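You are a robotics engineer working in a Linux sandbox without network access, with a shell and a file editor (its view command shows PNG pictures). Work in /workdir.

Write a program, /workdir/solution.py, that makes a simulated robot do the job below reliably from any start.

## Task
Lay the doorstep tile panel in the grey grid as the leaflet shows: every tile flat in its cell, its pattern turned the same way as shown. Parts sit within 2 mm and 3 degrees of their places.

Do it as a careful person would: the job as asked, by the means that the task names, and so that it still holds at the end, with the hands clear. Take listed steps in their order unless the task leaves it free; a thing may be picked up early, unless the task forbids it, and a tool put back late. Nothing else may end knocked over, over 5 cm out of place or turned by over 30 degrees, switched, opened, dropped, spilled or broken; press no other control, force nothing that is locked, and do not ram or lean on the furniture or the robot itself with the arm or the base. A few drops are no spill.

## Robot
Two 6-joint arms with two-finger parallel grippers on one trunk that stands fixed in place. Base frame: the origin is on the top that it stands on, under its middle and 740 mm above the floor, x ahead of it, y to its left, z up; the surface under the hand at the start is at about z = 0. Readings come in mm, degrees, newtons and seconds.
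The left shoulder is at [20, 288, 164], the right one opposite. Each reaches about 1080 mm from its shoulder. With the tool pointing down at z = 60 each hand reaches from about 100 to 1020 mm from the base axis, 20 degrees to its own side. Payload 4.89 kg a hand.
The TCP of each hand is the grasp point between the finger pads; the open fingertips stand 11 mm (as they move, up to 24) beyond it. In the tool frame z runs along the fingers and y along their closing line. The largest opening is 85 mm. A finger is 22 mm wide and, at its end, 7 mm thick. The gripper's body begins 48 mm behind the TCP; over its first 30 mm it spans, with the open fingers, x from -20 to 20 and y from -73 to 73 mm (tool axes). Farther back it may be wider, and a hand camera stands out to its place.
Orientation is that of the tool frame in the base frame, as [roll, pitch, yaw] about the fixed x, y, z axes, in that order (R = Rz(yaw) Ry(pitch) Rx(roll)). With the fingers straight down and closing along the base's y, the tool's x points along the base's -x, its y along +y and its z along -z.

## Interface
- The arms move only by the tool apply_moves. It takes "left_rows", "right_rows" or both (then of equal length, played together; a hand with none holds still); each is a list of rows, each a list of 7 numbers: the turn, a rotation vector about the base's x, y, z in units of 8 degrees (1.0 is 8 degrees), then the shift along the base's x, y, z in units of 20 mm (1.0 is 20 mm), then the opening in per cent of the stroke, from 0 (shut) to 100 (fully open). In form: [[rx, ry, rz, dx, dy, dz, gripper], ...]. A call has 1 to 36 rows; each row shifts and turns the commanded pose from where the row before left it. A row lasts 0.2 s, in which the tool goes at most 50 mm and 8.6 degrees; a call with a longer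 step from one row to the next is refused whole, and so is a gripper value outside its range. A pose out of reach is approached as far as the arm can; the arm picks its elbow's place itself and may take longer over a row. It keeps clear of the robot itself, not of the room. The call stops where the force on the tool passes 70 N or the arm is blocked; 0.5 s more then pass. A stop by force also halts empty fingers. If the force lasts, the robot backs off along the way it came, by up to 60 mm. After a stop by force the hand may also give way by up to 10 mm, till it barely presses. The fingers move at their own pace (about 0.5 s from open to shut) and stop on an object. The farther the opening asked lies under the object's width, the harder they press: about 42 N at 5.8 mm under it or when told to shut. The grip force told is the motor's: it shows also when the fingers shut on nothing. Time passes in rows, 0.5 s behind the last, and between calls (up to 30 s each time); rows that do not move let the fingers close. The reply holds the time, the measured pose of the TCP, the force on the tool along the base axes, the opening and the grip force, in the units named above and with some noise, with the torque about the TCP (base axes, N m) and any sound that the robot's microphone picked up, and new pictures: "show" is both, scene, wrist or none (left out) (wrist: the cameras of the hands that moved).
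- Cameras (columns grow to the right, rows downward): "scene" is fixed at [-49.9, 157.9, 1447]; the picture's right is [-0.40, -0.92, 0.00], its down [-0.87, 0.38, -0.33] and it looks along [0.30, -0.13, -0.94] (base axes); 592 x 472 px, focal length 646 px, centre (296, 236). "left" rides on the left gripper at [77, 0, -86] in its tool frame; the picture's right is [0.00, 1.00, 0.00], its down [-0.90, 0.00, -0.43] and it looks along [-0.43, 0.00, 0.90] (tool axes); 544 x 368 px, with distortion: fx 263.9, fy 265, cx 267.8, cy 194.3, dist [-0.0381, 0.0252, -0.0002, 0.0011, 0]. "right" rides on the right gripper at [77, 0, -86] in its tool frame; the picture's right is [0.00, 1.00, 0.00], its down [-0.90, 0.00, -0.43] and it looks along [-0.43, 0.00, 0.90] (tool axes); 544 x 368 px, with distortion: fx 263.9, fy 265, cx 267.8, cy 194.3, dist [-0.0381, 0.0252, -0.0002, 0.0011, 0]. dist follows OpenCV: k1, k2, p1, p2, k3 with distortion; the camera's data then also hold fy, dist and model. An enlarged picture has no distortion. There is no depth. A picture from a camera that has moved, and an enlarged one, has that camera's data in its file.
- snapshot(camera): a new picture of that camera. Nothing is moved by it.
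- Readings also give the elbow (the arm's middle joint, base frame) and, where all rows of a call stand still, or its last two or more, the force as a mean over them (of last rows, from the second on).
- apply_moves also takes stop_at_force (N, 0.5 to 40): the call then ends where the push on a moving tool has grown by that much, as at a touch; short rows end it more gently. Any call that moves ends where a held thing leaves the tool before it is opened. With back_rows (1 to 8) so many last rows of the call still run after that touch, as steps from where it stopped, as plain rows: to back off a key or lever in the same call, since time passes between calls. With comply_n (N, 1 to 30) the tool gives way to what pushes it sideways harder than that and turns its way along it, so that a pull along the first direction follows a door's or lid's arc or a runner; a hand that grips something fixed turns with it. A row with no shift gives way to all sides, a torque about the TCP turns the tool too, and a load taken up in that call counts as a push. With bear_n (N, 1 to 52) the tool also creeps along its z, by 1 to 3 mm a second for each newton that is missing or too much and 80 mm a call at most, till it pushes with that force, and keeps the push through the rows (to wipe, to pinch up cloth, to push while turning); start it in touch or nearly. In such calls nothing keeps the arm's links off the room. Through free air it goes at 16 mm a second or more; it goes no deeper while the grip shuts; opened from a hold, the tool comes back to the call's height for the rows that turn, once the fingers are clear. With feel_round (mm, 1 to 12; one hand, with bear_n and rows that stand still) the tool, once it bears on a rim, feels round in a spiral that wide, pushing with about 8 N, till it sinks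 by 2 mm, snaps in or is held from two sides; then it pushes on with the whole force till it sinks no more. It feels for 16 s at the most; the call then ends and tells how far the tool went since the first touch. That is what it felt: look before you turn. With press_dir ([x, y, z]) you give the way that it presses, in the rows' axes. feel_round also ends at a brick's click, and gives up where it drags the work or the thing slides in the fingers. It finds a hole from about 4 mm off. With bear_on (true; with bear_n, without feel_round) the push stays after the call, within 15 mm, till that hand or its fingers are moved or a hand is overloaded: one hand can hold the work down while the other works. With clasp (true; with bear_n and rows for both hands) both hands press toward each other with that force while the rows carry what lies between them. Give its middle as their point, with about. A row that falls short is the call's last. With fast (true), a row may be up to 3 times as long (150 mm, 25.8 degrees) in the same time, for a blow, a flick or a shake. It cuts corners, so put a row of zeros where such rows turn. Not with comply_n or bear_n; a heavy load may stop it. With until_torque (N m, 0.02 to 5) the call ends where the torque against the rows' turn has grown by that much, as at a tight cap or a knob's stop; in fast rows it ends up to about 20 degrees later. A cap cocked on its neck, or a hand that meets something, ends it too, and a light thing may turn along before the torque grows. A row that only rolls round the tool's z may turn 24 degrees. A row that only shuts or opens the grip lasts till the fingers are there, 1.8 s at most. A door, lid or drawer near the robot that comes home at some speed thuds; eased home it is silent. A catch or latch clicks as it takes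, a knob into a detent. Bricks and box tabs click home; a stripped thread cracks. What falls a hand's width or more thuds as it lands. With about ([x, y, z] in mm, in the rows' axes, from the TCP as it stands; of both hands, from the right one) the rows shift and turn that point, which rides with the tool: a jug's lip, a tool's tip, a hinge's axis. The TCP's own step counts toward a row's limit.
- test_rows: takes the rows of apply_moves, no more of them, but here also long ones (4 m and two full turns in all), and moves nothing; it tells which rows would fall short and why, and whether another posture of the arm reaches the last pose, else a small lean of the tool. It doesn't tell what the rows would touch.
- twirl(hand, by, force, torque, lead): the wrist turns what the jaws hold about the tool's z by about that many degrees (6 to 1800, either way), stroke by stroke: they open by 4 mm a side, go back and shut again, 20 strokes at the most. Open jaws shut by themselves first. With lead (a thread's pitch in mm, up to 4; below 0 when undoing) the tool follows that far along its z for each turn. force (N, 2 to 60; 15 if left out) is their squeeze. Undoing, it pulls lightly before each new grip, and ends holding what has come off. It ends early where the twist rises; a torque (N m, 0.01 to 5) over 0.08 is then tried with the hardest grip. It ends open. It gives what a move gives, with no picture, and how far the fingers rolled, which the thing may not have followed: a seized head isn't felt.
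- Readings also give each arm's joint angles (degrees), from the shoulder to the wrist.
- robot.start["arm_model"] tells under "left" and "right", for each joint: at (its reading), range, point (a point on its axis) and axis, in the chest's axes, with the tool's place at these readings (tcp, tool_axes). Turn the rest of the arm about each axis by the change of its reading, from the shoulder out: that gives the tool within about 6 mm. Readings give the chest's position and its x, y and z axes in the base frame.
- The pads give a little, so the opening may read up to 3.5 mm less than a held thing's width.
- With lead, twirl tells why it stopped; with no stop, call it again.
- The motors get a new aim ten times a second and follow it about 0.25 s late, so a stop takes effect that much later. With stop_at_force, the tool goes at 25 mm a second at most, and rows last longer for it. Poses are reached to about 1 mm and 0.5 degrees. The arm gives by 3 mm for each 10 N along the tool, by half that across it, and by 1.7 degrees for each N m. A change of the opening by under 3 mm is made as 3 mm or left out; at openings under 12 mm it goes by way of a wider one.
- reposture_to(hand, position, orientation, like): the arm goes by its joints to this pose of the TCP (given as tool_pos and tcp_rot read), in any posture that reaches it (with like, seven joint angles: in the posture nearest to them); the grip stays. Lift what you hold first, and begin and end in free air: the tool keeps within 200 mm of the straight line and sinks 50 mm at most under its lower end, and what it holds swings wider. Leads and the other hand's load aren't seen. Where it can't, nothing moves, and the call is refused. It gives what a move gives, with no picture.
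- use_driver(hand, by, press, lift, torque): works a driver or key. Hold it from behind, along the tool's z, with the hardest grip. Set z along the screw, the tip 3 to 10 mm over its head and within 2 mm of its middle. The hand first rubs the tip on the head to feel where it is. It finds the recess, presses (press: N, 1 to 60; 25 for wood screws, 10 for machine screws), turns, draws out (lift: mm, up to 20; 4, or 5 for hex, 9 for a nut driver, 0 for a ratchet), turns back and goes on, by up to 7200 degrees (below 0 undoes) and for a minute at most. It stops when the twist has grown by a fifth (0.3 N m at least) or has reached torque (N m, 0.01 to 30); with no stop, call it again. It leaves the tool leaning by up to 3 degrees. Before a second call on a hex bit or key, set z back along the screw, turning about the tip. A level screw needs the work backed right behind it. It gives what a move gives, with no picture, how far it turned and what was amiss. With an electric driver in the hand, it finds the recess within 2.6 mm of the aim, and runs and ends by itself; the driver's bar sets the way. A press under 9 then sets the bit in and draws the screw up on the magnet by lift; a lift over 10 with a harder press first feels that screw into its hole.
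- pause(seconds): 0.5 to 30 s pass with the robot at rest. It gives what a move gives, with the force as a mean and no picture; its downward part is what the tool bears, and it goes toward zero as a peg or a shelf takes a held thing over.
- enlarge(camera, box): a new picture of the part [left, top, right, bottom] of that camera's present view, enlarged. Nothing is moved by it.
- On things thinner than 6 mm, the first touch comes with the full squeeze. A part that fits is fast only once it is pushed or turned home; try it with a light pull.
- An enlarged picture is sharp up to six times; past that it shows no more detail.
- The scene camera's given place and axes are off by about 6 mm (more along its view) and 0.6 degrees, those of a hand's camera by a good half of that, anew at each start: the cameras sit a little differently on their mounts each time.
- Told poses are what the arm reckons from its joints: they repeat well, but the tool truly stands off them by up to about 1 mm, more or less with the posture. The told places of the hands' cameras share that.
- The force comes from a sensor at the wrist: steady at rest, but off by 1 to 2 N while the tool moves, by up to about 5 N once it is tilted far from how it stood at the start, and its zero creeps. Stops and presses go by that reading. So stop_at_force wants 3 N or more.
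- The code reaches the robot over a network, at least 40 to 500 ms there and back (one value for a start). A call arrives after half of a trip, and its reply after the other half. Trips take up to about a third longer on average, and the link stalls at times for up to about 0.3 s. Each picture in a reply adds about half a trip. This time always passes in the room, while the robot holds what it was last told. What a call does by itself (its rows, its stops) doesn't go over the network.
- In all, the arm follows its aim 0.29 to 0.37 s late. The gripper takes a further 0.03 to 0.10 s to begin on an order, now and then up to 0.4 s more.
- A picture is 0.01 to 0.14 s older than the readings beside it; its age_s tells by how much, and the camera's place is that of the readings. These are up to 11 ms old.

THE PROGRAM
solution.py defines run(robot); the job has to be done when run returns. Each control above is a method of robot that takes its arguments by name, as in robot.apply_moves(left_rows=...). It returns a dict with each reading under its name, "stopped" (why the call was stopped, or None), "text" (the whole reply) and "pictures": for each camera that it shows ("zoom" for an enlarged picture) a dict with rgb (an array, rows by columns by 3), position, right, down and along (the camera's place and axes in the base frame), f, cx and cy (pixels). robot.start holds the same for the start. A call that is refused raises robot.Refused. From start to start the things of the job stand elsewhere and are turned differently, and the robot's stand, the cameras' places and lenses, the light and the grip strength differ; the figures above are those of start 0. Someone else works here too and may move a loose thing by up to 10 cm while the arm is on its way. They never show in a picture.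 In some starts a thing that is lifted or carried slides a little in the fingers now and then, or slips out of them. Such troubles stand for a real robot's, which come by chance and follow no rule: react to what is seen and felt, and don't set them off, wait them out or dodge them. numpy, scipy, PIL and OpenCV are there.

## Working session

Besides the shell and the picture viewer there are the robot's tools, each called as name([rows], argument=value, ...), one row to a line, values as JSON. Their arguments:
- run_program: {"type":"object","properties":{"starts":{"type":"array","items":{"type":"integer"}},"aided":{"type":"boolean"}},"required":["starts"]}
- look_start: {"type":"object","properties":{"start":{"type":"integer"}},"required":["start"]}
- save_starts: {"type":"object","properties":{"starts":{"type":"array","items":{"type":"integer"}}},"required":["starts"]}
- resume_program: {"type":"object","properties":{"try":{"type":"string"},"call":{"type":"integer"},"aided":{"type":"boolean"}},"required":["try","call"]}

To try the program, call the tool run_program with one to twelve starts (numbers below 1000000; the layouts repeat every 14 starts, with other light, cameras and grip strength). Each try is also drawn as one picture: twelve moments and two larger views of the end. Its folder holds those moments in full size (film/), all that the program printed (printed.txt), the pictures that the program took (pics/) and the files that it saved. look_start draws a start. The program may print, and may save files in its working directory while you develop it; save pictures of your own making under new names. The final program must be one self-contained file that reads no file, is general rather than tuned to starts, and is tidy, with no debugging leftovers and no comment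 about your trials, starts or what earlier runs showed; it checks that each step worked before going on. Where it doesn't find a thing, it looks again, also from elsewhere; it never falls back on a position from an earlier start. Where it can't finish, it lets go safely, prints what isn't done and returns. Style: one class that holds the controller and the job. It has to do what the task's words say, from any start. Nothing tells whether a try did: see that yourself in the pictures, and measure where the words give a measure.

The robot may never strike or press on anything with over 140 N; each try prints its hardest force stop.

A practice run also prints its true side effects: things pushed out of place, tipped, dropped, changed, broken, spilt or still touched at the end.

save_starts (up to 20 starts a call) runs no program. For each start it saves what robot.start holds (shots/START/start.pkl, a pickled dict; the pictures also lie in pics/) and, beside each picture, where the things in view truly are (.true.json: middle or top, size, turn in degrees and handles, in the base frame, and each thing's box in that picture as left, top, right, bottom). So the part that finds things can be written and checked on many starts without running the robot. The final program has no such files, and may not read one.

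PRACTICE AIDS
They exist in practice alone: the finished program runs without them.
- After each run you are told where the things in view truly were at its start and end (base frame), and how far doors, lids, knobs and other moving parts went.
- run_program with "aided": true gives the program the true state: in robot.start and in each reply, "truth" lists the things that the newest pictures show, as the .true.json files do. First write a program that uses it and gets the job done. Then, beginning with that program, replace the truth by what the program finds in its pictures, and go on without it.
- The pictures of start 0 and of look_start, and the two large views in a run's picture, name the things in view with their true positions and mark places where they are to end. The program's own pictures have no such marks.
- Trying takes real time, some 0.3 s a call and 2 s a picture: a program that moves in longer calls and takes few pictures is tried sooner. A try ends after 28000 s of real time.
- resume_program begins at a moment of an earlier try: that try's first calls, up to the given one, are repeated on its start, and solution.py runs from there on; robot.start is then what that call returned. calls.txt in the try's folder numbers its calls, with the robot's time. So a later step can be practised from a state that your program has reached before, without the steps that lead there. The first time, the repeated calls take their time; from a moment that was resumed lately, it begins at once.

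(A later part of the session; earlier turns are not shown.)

View /tmp/m0.png

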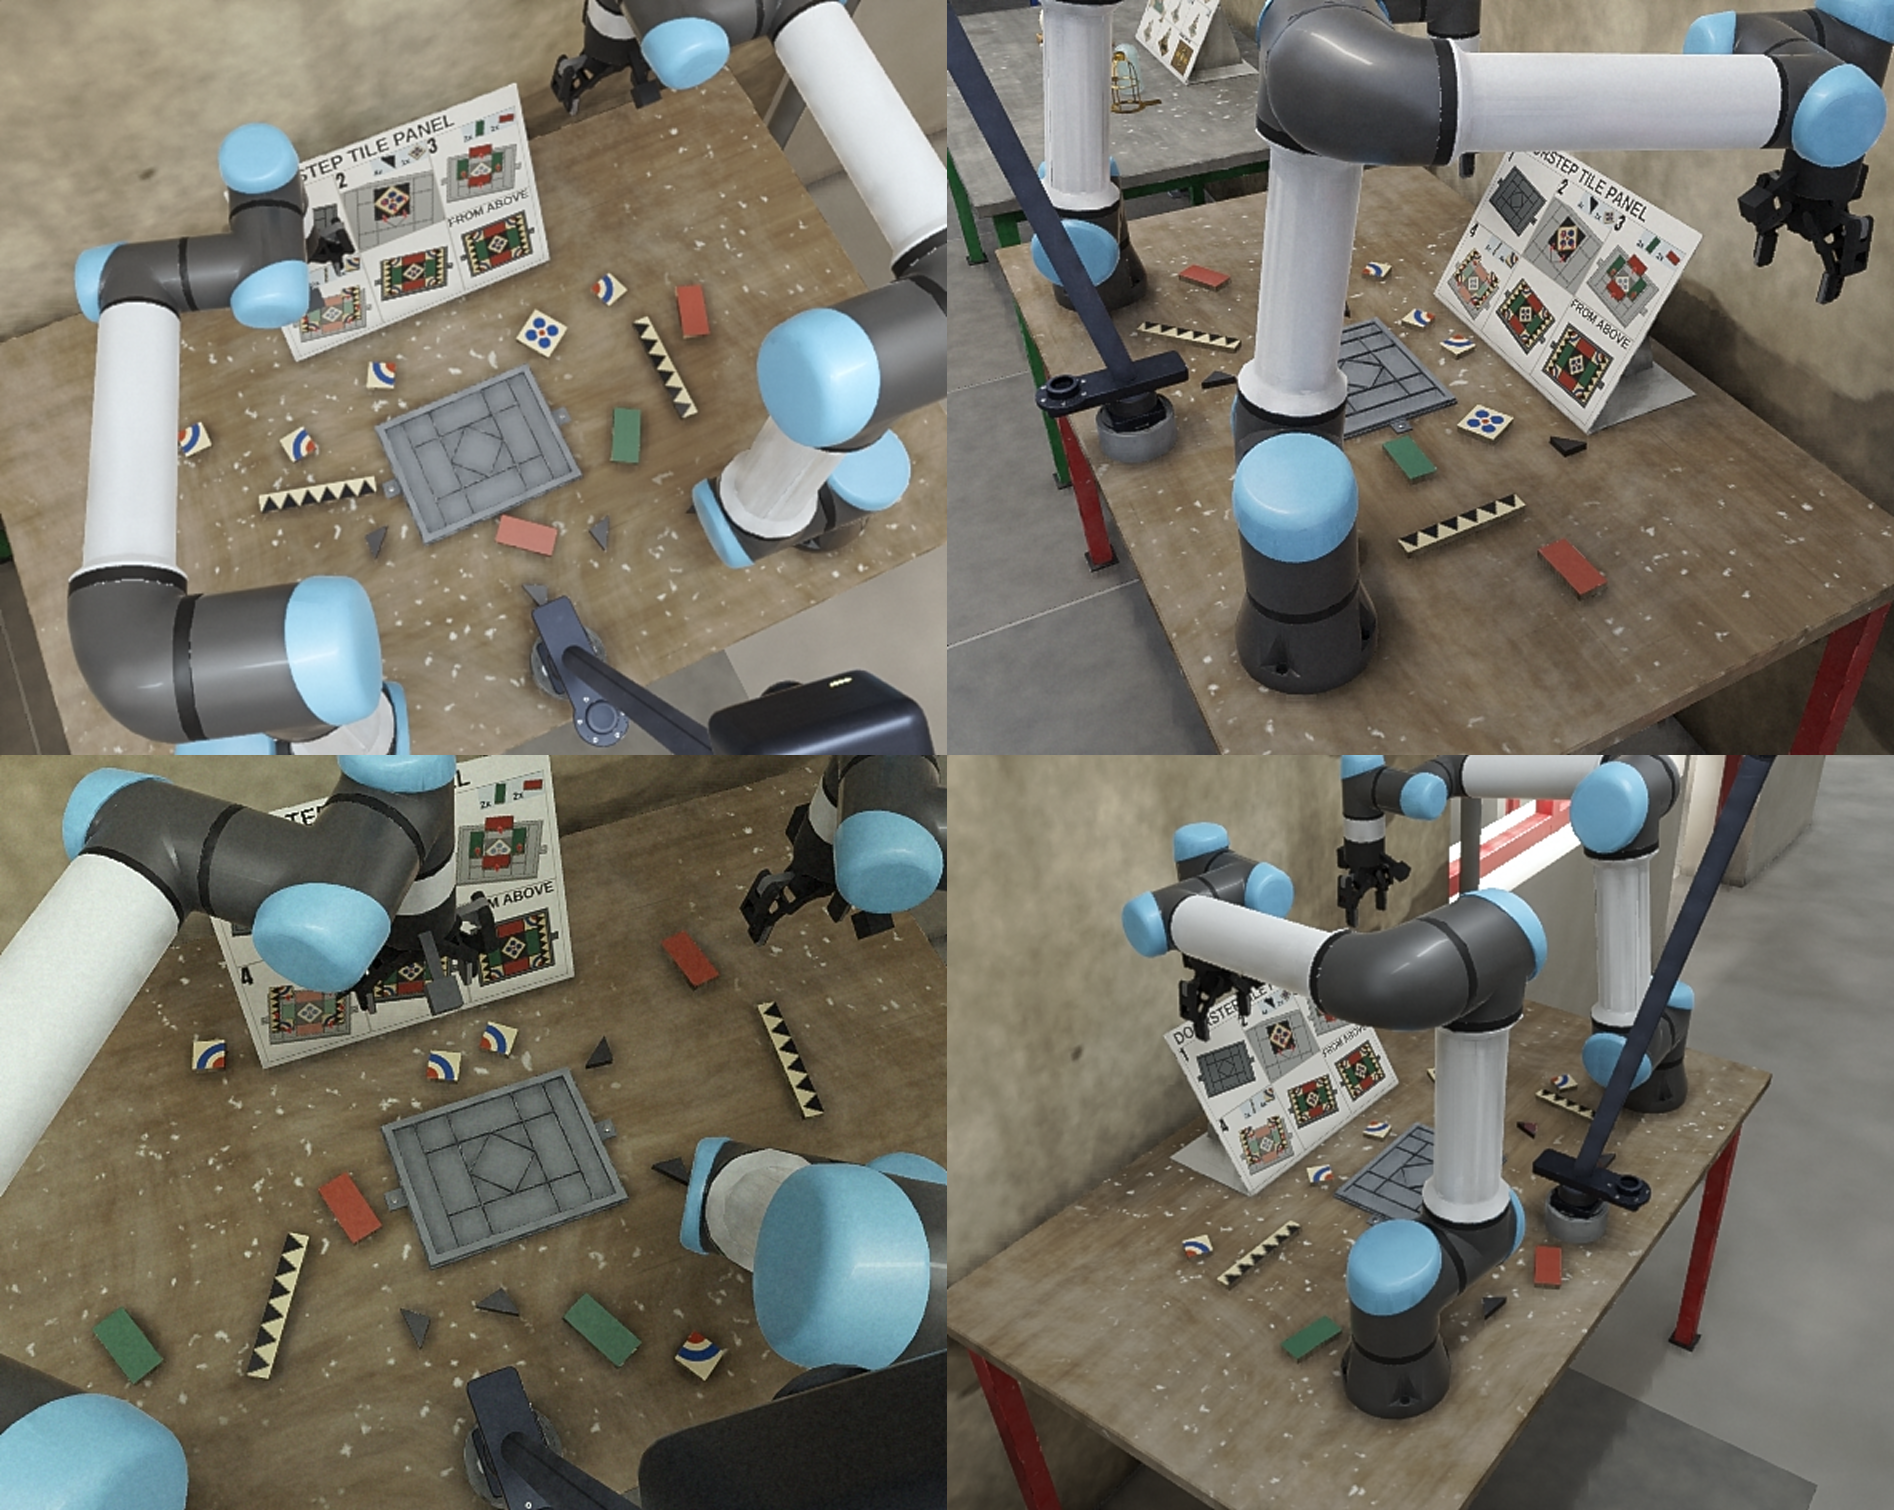

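View /tmp/m1.png

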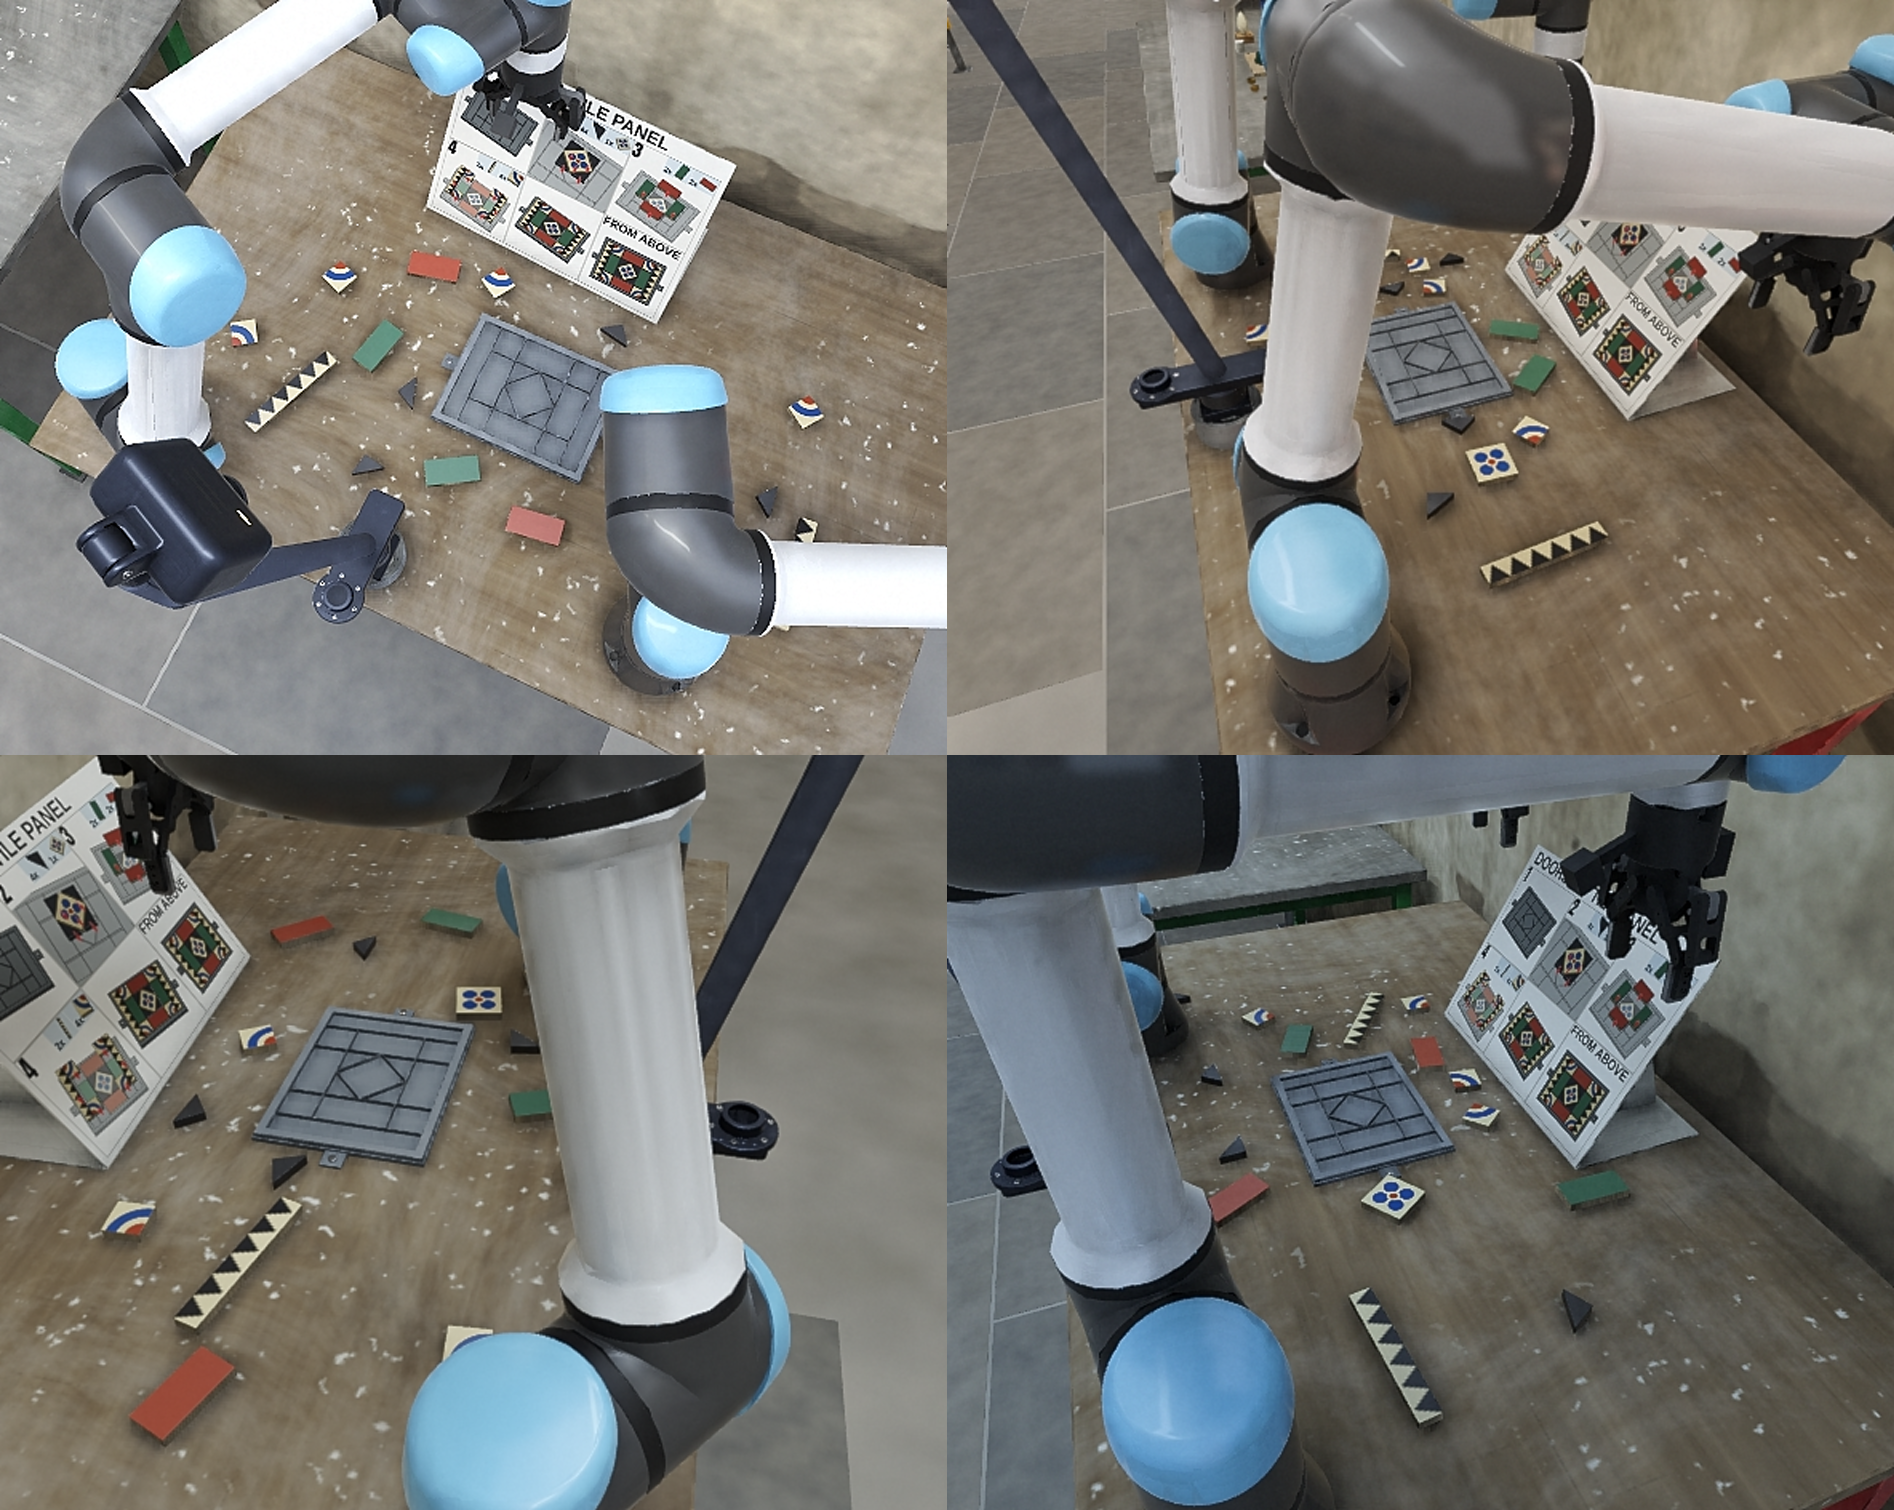

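View /tmp/m2.png

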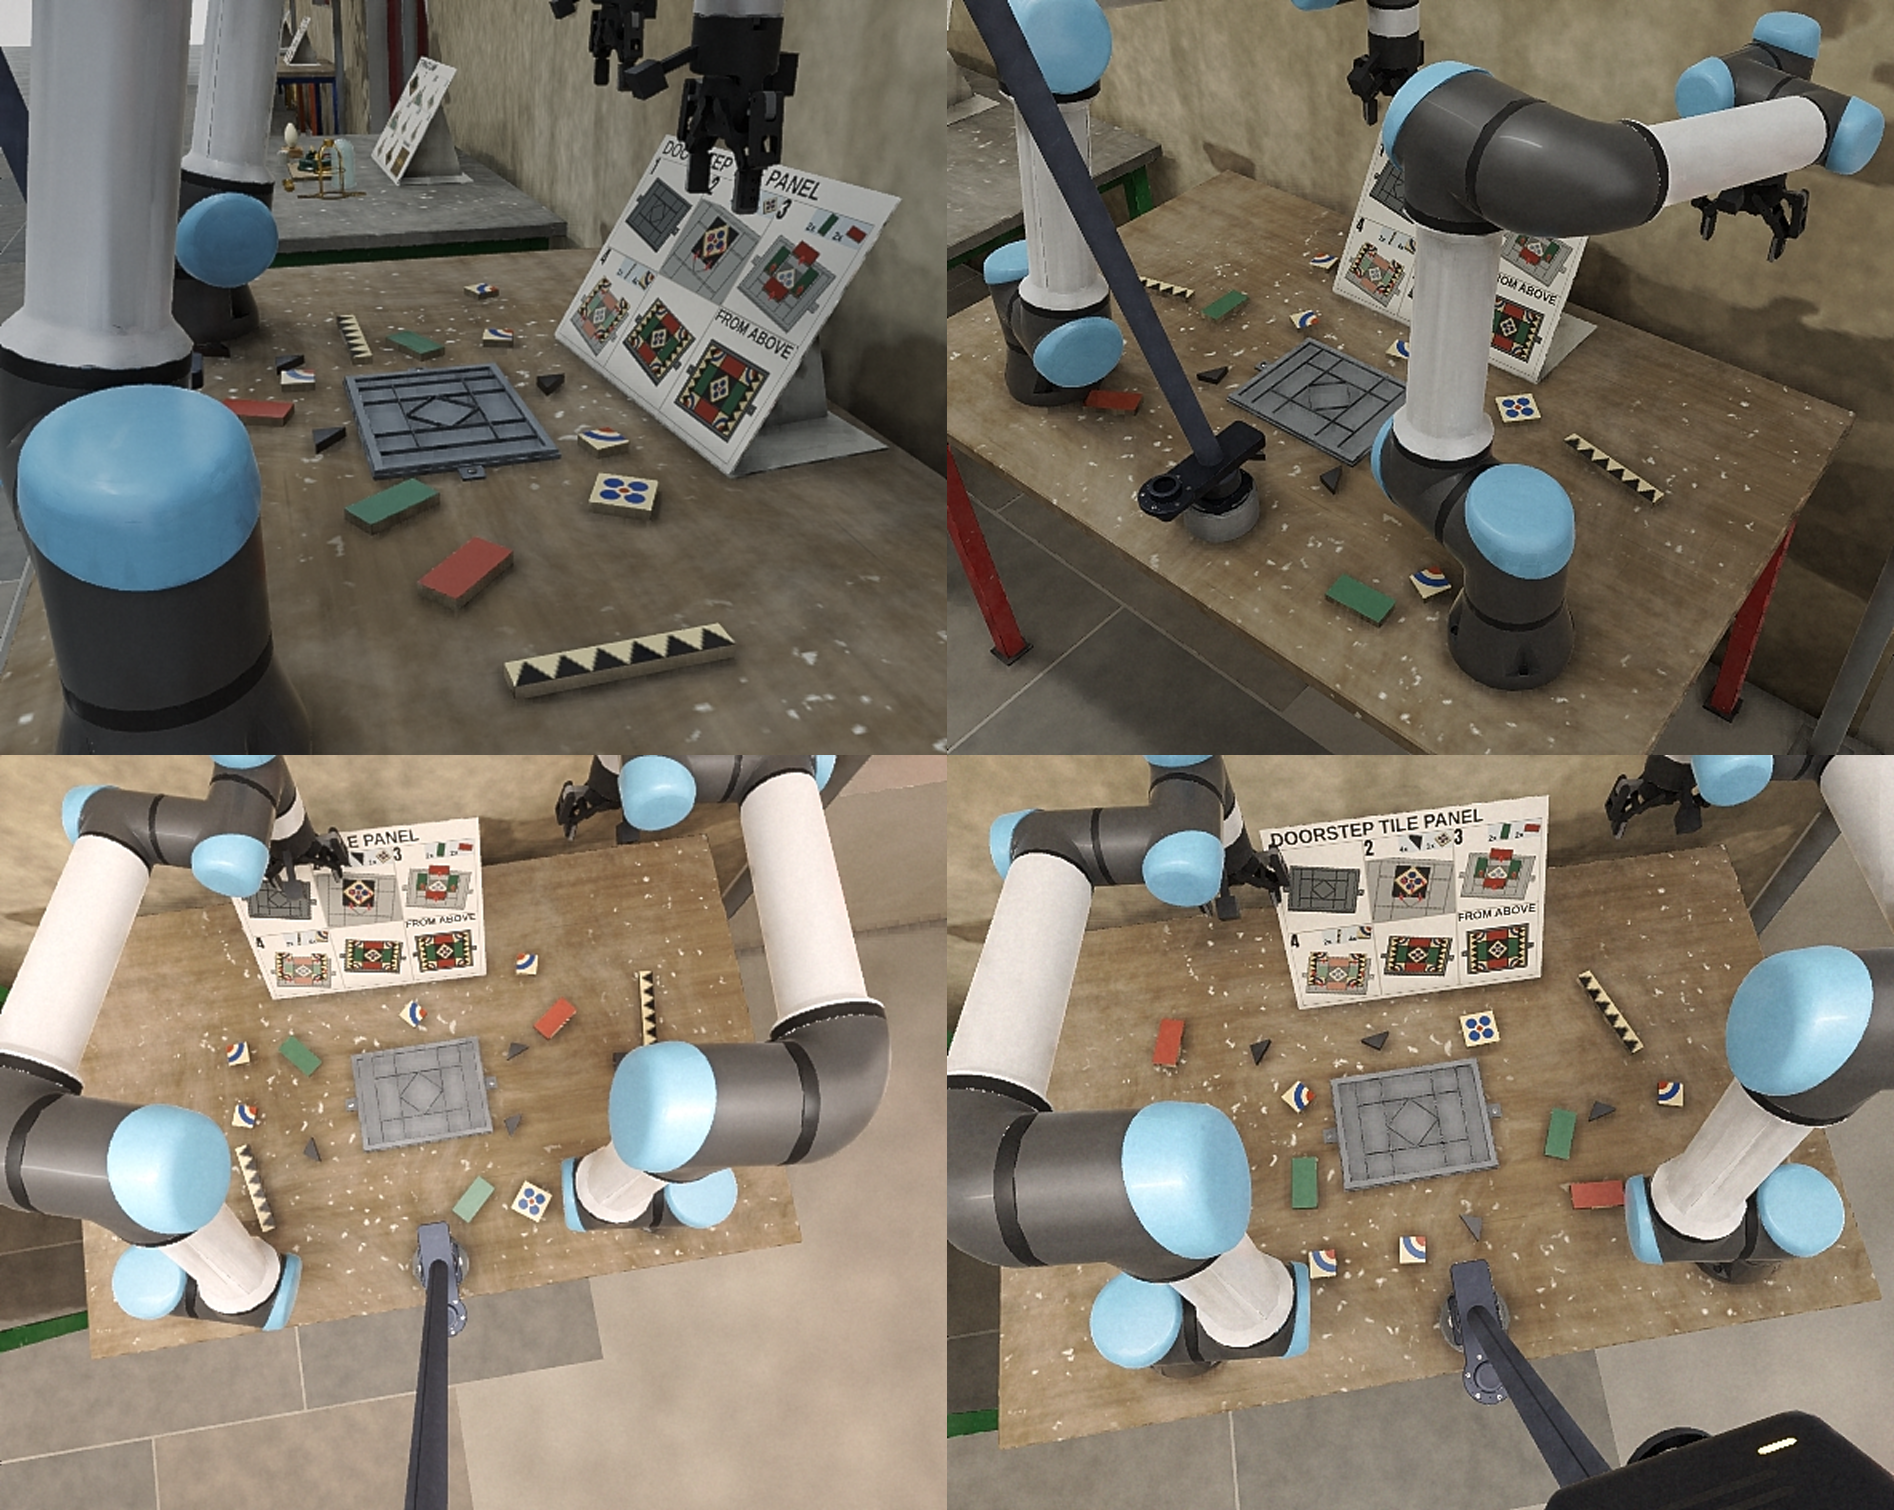

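View /tmp/m3.png

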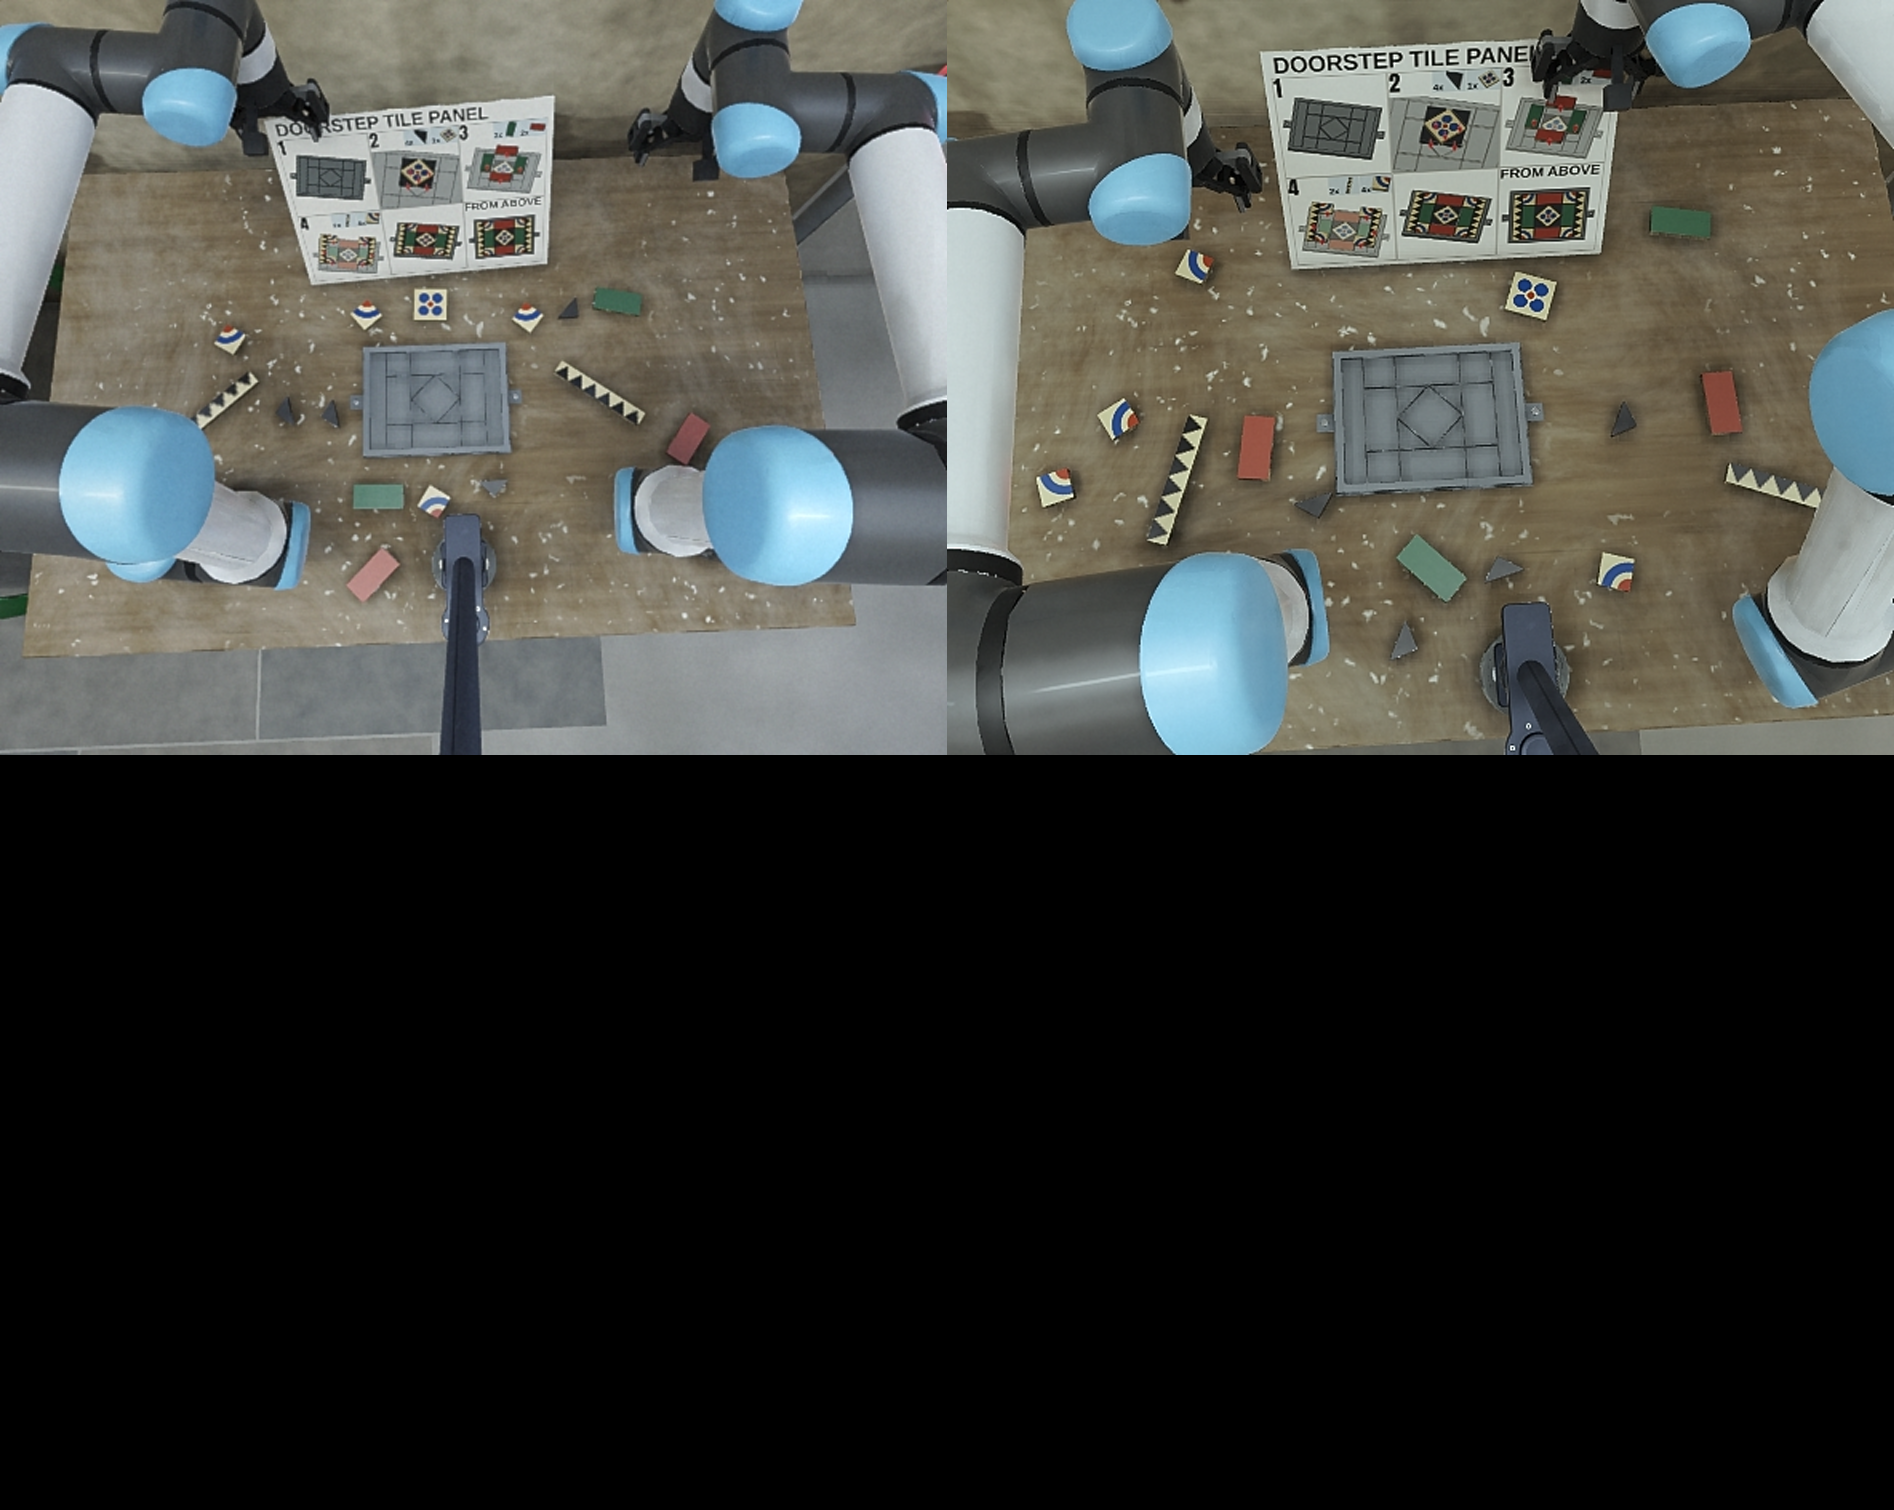

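```bash
cd /workdir; cat > solution.py <<'EOF'
import numpy as np, pickle
from scipy.spatial.transform import Rotation as Rot
def run(robot):
    r=robot.start
    print(r.get('truth'))
    out={}
    def keep(n,r):
        out[n]=r
    keep('a',robot.enlarge(camera='scene',box=[330,95,420,165]))
    keep('b',robot.enlarge(camera='scene',box=[230,205,380,320]))
    def go(hand,p,R,r,g=100):
        p0=np.array(r[hand+'_tool_pos']);R0=Rot.from_euler('xyz',r[hand+'_tcp_rot'],degrees=True)
        rv=np.degrees((R*R0.inv()).as_rotvec());d=np.array(p)-p0
        n=int(max(np.linalg.norm(d)/40,np.linalg.norm(rv)/8,1))+1
        rows=[list(rv/n/8)+list(d/n/20)+[g]]*n
        r=robot.apply_moves(**{hand+'_rows':rows})
        print(r['text'])
        return r
    D=Rot.from_euler('xyz',[180,0,180],degrees=True)
    r=go('left',[400,330,300],D,r)
    r=go('left',[330,50,200],D,r)
    keep('c',robot.snapshot(camera='left'))
    r=go('left',[310,50,120],D,r)
    keep('d',robot.snapshot(camera='left'))
    z=robot.enlarge(camera='left',box=[200,60,340,160]);keep('e',z)
    print(z['text'])
    T=Rot.from_euler('y',-25,degrees=True)*D
    r=go('left',[420,-70,140],T,r)
    keep('f',robot.snapshot(camera='left'))
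    keep('g',robot.enlarge(camera='left',box=[170,100,370,260]))
    r=go('left',[420,160,140],T,r)
    keep('h',robot.snapshot(camera='left'))
    pickle.dump(out,open('out.pkl','wb'))
EOF
```

```text
(no output)
```

run_program(starts=[13], aided=true)

```text
start 13: the program ran to its end; ended at 9 s after 13 calls; force stops 0; side effects: none; picture: runs/002_start13/film.png
truly, at the start (base frame, mm): flower tile middle [479.0, -54.0, 6.0], turned 160.0 degrees; black triangle tile middle [45.0, 144.0, 6.0], turned -160.0 degrees; black triangle tile middle [221.0, 242.0, 6.0], turned 149.0 degrees; black triangle tile middle [303.0, -150.0, 6.0], turned -160.0 degrees; black triangle tile middle [114.0, 12.0, 6.0], turned -30.0 degrees; red oblong tile middle [291.0, 312.0, 6.0], turned -6.0 degrees; green oblong tile middle [577.0, -269.0, 6.0], turned 80.0 degrees; red oblong tile middle [318.0, -285.0, 6.0], turned -179.0 degrees; green oblong tile middle [128.0, 100.0, 6.0], turned -134.0 degrees; blue fan tile middle [253.0, 563.0, 6.0], turned -74.0 degrees; blue fan tile middle [546.0, 395.0, 6.0], turned -115.0 degrees; blue fan tile middle [111.0, -124.0, 6.0], turned 164.0 degrees; blue fan tile middle [338.0, 488.0, 6.0], turned -148.0 degrees; sawtooth border tile middle [198.0, -356.0, 6.0], turned 160.0 degrees; sawtooth border tile middle [256.0, 410.0, 6.0], turned -107.0 degrees; leaflet middle [634.0, 55.0, 133.0], turned -90.0 degrees
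truly, at the end (base frame, mm): flower tile middle [479.0, -54.0, 6.0], turned 160.0 degrees; black triangle tile middle [45.0, 144.0, 6.0], turned -160.0 degrees; black triangle tile middle [221.0, 242.0, 6.0], turned 149.0 degrees; black triangle tile middle [303.0, -150.0, 6.0], turned -160.0 degrees; black triangle tile middle [114.0, 12.0, 6.0], turned -30.0 degrees; red oblong tile middle [291.0, 312.0, 6.0], turned -6.0 degrees; green oblong tile middle [577.0, -269.0, 6.0], turned 80.0 degrees; red oblong tile middle [318.0, -285.0, 6.0], turned -179.0 degrees; green oblong tile middle [128.0, 100.0, 6.0], turned -134.0 degrees; blue fan tile middle [546.0, 395.0, 6.0], turned -115.0 degrees; blue fan tile middle [111.0, -124.0, 6.0], turned 164.0 degrees; sawtooth border tile middle [198.0, -356.0, 6.0], turned 160.0 degrees; sawtooth border tile middle [256.0, 410.0, 6.0], turned -107.0 degrees; leaflet middle [634.0, 55.0, 133.0], turned -90.0 degrees
 90.0, 16.3]
right_elbow: [207.1, -369.9, 560.0]
left joints allow a turn about the tool's z of: [210.0, -130.0]
chest position: [-0.1, 0.2, 164.0]
chest axes: [[1.0, -0.0001, 0.0], [0.0001, 1.0, 0.0], [0.0, 0.0, 1.0]]
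time_s: 5.2
left_tool_pos: [310.1, 49.7, 119.4]
left_tcp_rot: [179.9, -0.2, 180.0]
left_force: [0.2, -0.2, 0.2]
left_wrist_torque: [0.04, 0.03, 0.0]
left_grip_width: 85.3
left_grip_force: 0.2
left_joint angles: [38.5, 1.0, 0.0, 124.4, 125.2, 90.0, 38.5]
left_elbow: [60.9, 409.9, 589.0]
right_tool_pos: [636.0, -112.6, 240.1]
right_tcp_rot: [180.0, 0.0, -180.0]
right_force: [0.2, 0.2, -0.1]
right_wrist_torque: [-0.03, 0.03, 0.0]
right_grip_width: 85.3
right_grip_force: 0.1
right_joint angles: [16.2, 21.4, 0.0, 80.0, 101.4, 90.0, 16.3]
right_elbow: [207.1, -369.9, 560.0]
left joints allow a turn about the tool's z of: [210.0, -130.0]
chest position: [-0.1, 0.2, 164.0]
chest axes: [[1.0, 0.0, 0.0], [0.0, 1.0, 0.0], [0.0, 0.0, 1.0]]
3.68 times; it has an f, cx and cy of its own
time_s: 7.0
left_tool_pos: [420.6, -69.4, 139.9]
left_tcp_rot: [-179.8, 24.9, -179.8]
left_force: [0.3, -0.2, 0.6]
left_wrist_torque: [0.02, 0.07, -0.01]
left_grip_width: 85.3
left_grip_force: 0.0
left_joint angles: [48.1, 17.9, 0.0, 109.7, 144.9, 108.2, 45.5]
left_elbow: [142.0, 318.0, 569.0]
right_tool_pos: [636.0, -112.7, 240.0]
right_tcp_rot: [180.0, 0.0, -180.0]
right_force: [0.4, 0.2, 0.0]
right_wrist_torque: [-0.04, 0.06, 0.0]
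right_grip_width: 85.3
right_grip_force: 0.1
right_joint angles: [16.2, 21.4, 0.0, 80.0, 101.4, 90.0, 16.3]
right_elbow: [207.1, -369.9, 560.0]
left joints allow a turn about the tool's z of: [220.0, -130.0]
chest position: [-0.1, 0.2, 164.0]
chest axes: [[1.0, 0.0, 0.0], [0.0, 1.0, 0.0], [0.0, 0.0, 1.0]]
time_s: 9.1
left_tool_pos: [419.4, 159.8, 139.7]
left_tcp_rot: [-179.7, 25.3, -179.9]
left_force: [0.6, -0.5, 0.8]
left_wrist_torque: [0.06, 0.12, 0.02]
left_grip_width: 85.3
left_grip_force: 0.1
left_joint angles: [23.8, -5.2, 0.0, 138.4, 156.7, 99.7, 21.8]
left_elbow: [22.1, 428.9, 587.0]
right_tool_pos: [636.0, -112.6, 240.1]
right_tcp_rot: [180.0, 0.0, -180.0]
right_force: [-0.1, 0.2, 0.0]
right_wrist_torque: [-0.03, -0.02, 0.01]
right_grip_width: 85.3
right_grip_force: 0.0
right_joint angles: [16.2, 21.4, 0.0, 80.0, 101.4, 90.0, 16.3]
right_elbow: [207.1, -369.9, 560.0]
left joints allow a turn about the tool's z of: [190.0, -150.0]
chest position: [-0.1, 0.2, 164.0]
chest axes: [[1.0, 0.0001, 0.0], [-0.0001, 1.0, 0.0], [0.0, 0.0, 1.0]]
```

```bash
cd /workdir; ls -R runs/002_start13; cat runs/002_start13/calls.txt; head -c 5000 runs/002_start13/printed.txt
```

```text
runs/002_start13:
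calls.txt
film
film.png
out.pkl
pics
printed.txt
solution.py

runs/002_start13/film:
00_0s.png
01_0s.png
02_0s.png
03_5s.png
04_5s.png
05_5s.png
06_5s.png
07_5s.png
08_5s.png
09_9s.png
10_9s.png
11_9s.png

runs/002_start13/pics:
000_left.json
000_left.png
000_right.json
000_right.png
000_scene.json
000_scene.png
001_zoom.json
001_zoom.png
002_zoom.json
002_zoom.png
005_left.json
005_left.png
008_left.json
008_left.png
009_zoom.json
009_zoom.png
011_left.json
011_left.png
012_zoom.json
012_zoom.png
014_left.json
014_left.png
1 0.1 s enlarge
2 0.2 s enlarge
3 1.5 s apply_moves
4 3.8 s apply_moves
5 3.9 s snapshot
6 5.2 s apply_moves
7 5.2 s snapshot
8 5.3 s enlarge
9 7.0 s apply_moves
10 7.1 s snapshot
11 7.2 s enlarge
12 9.1 s apply_moves
13 9.2 s snapshot
[{'name': 'flower tile', 'centre': [479.0, -54.0, 6.0], 'size': [56.0, 56.0, 12.0], 'yaw': 160.0, 'tilt': 0, 'foot_top_z': [0.0, 12.0]}, {'name': 'black triangle tile', 'centre': [45.0, 144.0, 6.0], 'size': [36.0, 36.0, 12.0], 'yaw': -160.0, 'tilt': 0, 'foot_top_z': [0.0, 12.0]}, {'name': 'black triangle tile', 'centre': [221.0, 242.0, 6.0], 'size': [36.0, 36.0, 12.0], 'yaw': 149.0, 'tilt': 0, 'foot_top_z': [0.0, 12.0]}, {'name': 'black triangle tile', 'centre': [303.0, -150.0, 6.0], 'size': [36.0, 36.0, 12.0], 'yaw': -160.0, 'tilt': 0, 'foot_top_z': [0.0, 12.0]}, {'name': 'black triangle tile', 'centre': [114.0, 12.0, 6.0], 'size': [36.0, 36.0, 12.0], 'yaw': -30.0, 'tilt': 0, 'foot_top_z': [0.0, 12.0]}, {'name': 'red oblong tile', 'centre': [291.0, 312.0, 6.0], 'size': [81.0, 39.0, 12.0], 'yaw': -6.0, 'tilt': 0, 'foot_top_z': [0.0, 12.0]}, {'name': 'green oblong tile', 'centre': [577.0, -269.0, 6.0], 'size': [81.0, 39.0, 12.0], 'yaw': 80.0, 'tilt': 0, 'foot_top_z': [0.0, 12.0]}, {'name': 'red oblong tile', 'centre': [318.0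, -285.0, 6.0], 'size': [81.0, 39.0, 12.0], 'yaw': -179.0, 'tilt': 0, 'foot_top_z': [0.0, 12.0]}, {'name': 'green oblong tile', 'centre': [128.0, 100.0, 6.0], 'size': [81.0, 39.0, 12.0], 'yaw': -134.0, 'tilt': 0, 'foot_top_z': [0.0, 12.0]}, {'name': 'blue fan tile', 'centre': [253.0, 563.0, 6.0], 'size': [39.0, 39.0, 12.0], 'yaw': -74.0, 'tilt': 0, 'foot_top_z': [0.0, 12.0]}, {'name': 'blue fan tile', 'centre': [546.0, 395.0, 6.0], 'size': [39.0, 39.0, 12.0], 'yaw': -115.0, 'tilt': 0, 'foot_top_z': [0.0, 12.0]}, {'name': 'blue fan tile', 'centre': [111.0, -124.0, 6.0], 'size': [39.0, 39.0, 12.0], 'yaw': 164.0, 'tilt': 0, 'foot_top_z': [0.0, 12.0]}, {'name': 'blue fan tile', 'centre': [338.0, 488.0, 6.0], 'size': [39.0, 39.0, 12.0], 'yaw': -148.0, 'tilt': 0, 'foot_top_z': [0.0, 12.0]}, {'name': 'sawtooth border tile', 'centre': [198.0, -356.0, 6.0], 'size': [25.0, 165.0, 12.0], 'yaw': 160.0, 'tilt': 0, 'foot_top_z': [0.0, 12.0]}, {'name': 'sawtooth border tile', 'centre': [256.0, 410.0, 6.0], 'size': [25.0, 165.0, 12.0], 'yaw': -107.0, 'tilt': 0, 'foot_top_z': [0.0, 12.0]}, {'name': 'leaflet', 'centre': [634.0, 55.0, 133.0], 'size': [420.0, 193.0, 265.0], 'yaw': -90.0, 'tilt': 0, 'foot_top_z': [0.0, 265.0]}]
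time_s: 1.5
left_tool_pos: [399.8, 329.6, 300.1]
left_tcp_rot: [-179.8, 0.2, 179.9]
left_force: [-0.4, -0.3, 0.2]
left_wrist_torque: [0.05, -0.05, -0.01]
left_grip_width: 85.3
left_grip_force: 0.1
left_joint angles: [-7.6, -23.2, 0.0, 115.1, 92.0, 89.8, -7.7]
left_elbow: [-104.9, 391.2, 555.0]
right_tool_pos: [636.0, -112.6, 240.1]
right_tcp_rot: [180.0, 0.0, -180.0]
right_force: [0.1, 0.2, 0.1]
right_wrist_torque: [-0.03, 0.01, 0.0]
right_grip_width: 85.3
right_grip_force: 0.1
right_joint angles: [16.2, 21.4, 0.0, 80.0, 101.4, 90.0, 16.3]
right_elbow: [207.1, -369.9, 560.0]
left joints allow a turn about the tool's z of: [160.0, -180.0]
chest position: [-0.1, 0.2, 164.0]
chest axes: [[1.0, 0.0001, 0.0], [-0.0001, 1.0, 0.0], [0.0, 0.0, 1.0]]
time_s: 3.8
left_tool_pos: [330.0, 50.2, 200.3]
left_tcp_rot: [179.7, -0.2, -180.0]
left_force: [-0.9, -0.2, 1.1]
left_wrist_torque: [0.03, -0.12, 0.0]
left_grip_width: 85.3
left_grip_force: 0.1
left_joint angles: [36.9, -3.3, 0.0, 115.1, 111.5, 90.1, 36.9]
left_elbow: [36.0, 428.9, 588.1]
right_tool_pos: [636.0, -112.7, 240.1]
right_tcp_rot: [180.0, 0.0, -180.0]
right_force: [0.1, 0.1, 0.0]
right_wrist_torque: [-0.02, 0.01, 0.0]
right_grip_width: 85.3
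right_grip_force: 0.1
right_joint angles: [16.2, 21.4, 0.0, 80.0, 101.4, 90.0, 16.3]
right_elbow: [207.1, -369.9, 560.0]
left joints allow a turn about the tool's z of: [210.0, -130.0]
chest position: [-0.1, 0.2, 164.0]
chest axes: [[1.0, -0.0001, 0.0], [0.0001, 1.0, 0.0], [0.0, 0.0, 1.0]]
time_s: 5.2
left_tool_pos: [310.1, 49.7, 119.4]
left_tcp_rot: [179.9, -0.2, 180.0]
left_force: [0.2, -0.2, 0.2]
left_wrist_torque: [0.04, 0.03, 0.0]
left_grip_width: 85.3
left_grip_force: 0.2
left_joint angles: [38.5, 1.0, 0.0, 124.4, 125.2, 90.0, 38.5]
left_elbow: [60.9, 409.9, 589.0]
right_tool_pos: [636.0, -112.6, 240.1]
right_tcp_rot: [180.0, 0.0, -180.0]
right_force: [0.2, 0.2, -0.1]
right_wrist_torque: [-0.03, 0.03, 0.0]
right_grip_width: 85.3
right_grip_force: 0.1
right_joint angles: [16.2, 21.4, 0.0, 80.0, 101.4, 90.0, 16.3]
right_elbow: [207.1, -369.9, 560.0]
left joints allow a turn about the tool's z of: [210.0, -130.0]
chest position: [-0.1, 0.2, 164.0]
chest axes: [[1.0, 0.0, 0.0], [0.0, 1.0, 0.0], [0.0, 0.0, 1.0]]
3.68 times; it has an f, cx and cy of its own
time_s: 7.0
left_tool_pos: [420.6, -69.4, 139.9]
left_tcp_rot: [-179.8, 24.9, -179.8]
left_force: [0.3, -0.2, 0.6]
left_wrist_torque: [0.02, 0.07, -0.01]
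left_grip_width: 85.3
left_grip_force: 0.0
left_joint angles: [48.1, 17.9, 0.0, 109.7, 144.9, 108.2, 45.5]
left_elbow: [142.0, 318.0, 569.0]
right_tool_pos: [636.0, -112.7, 240.0]
right_tcp_rot: [180.0, 0.0, -180.0]
right_force: [0.4, 0.2, 0.0]
right_wrist_torque: [-0.04, 0.06, 0.0]
right_grip_w
```

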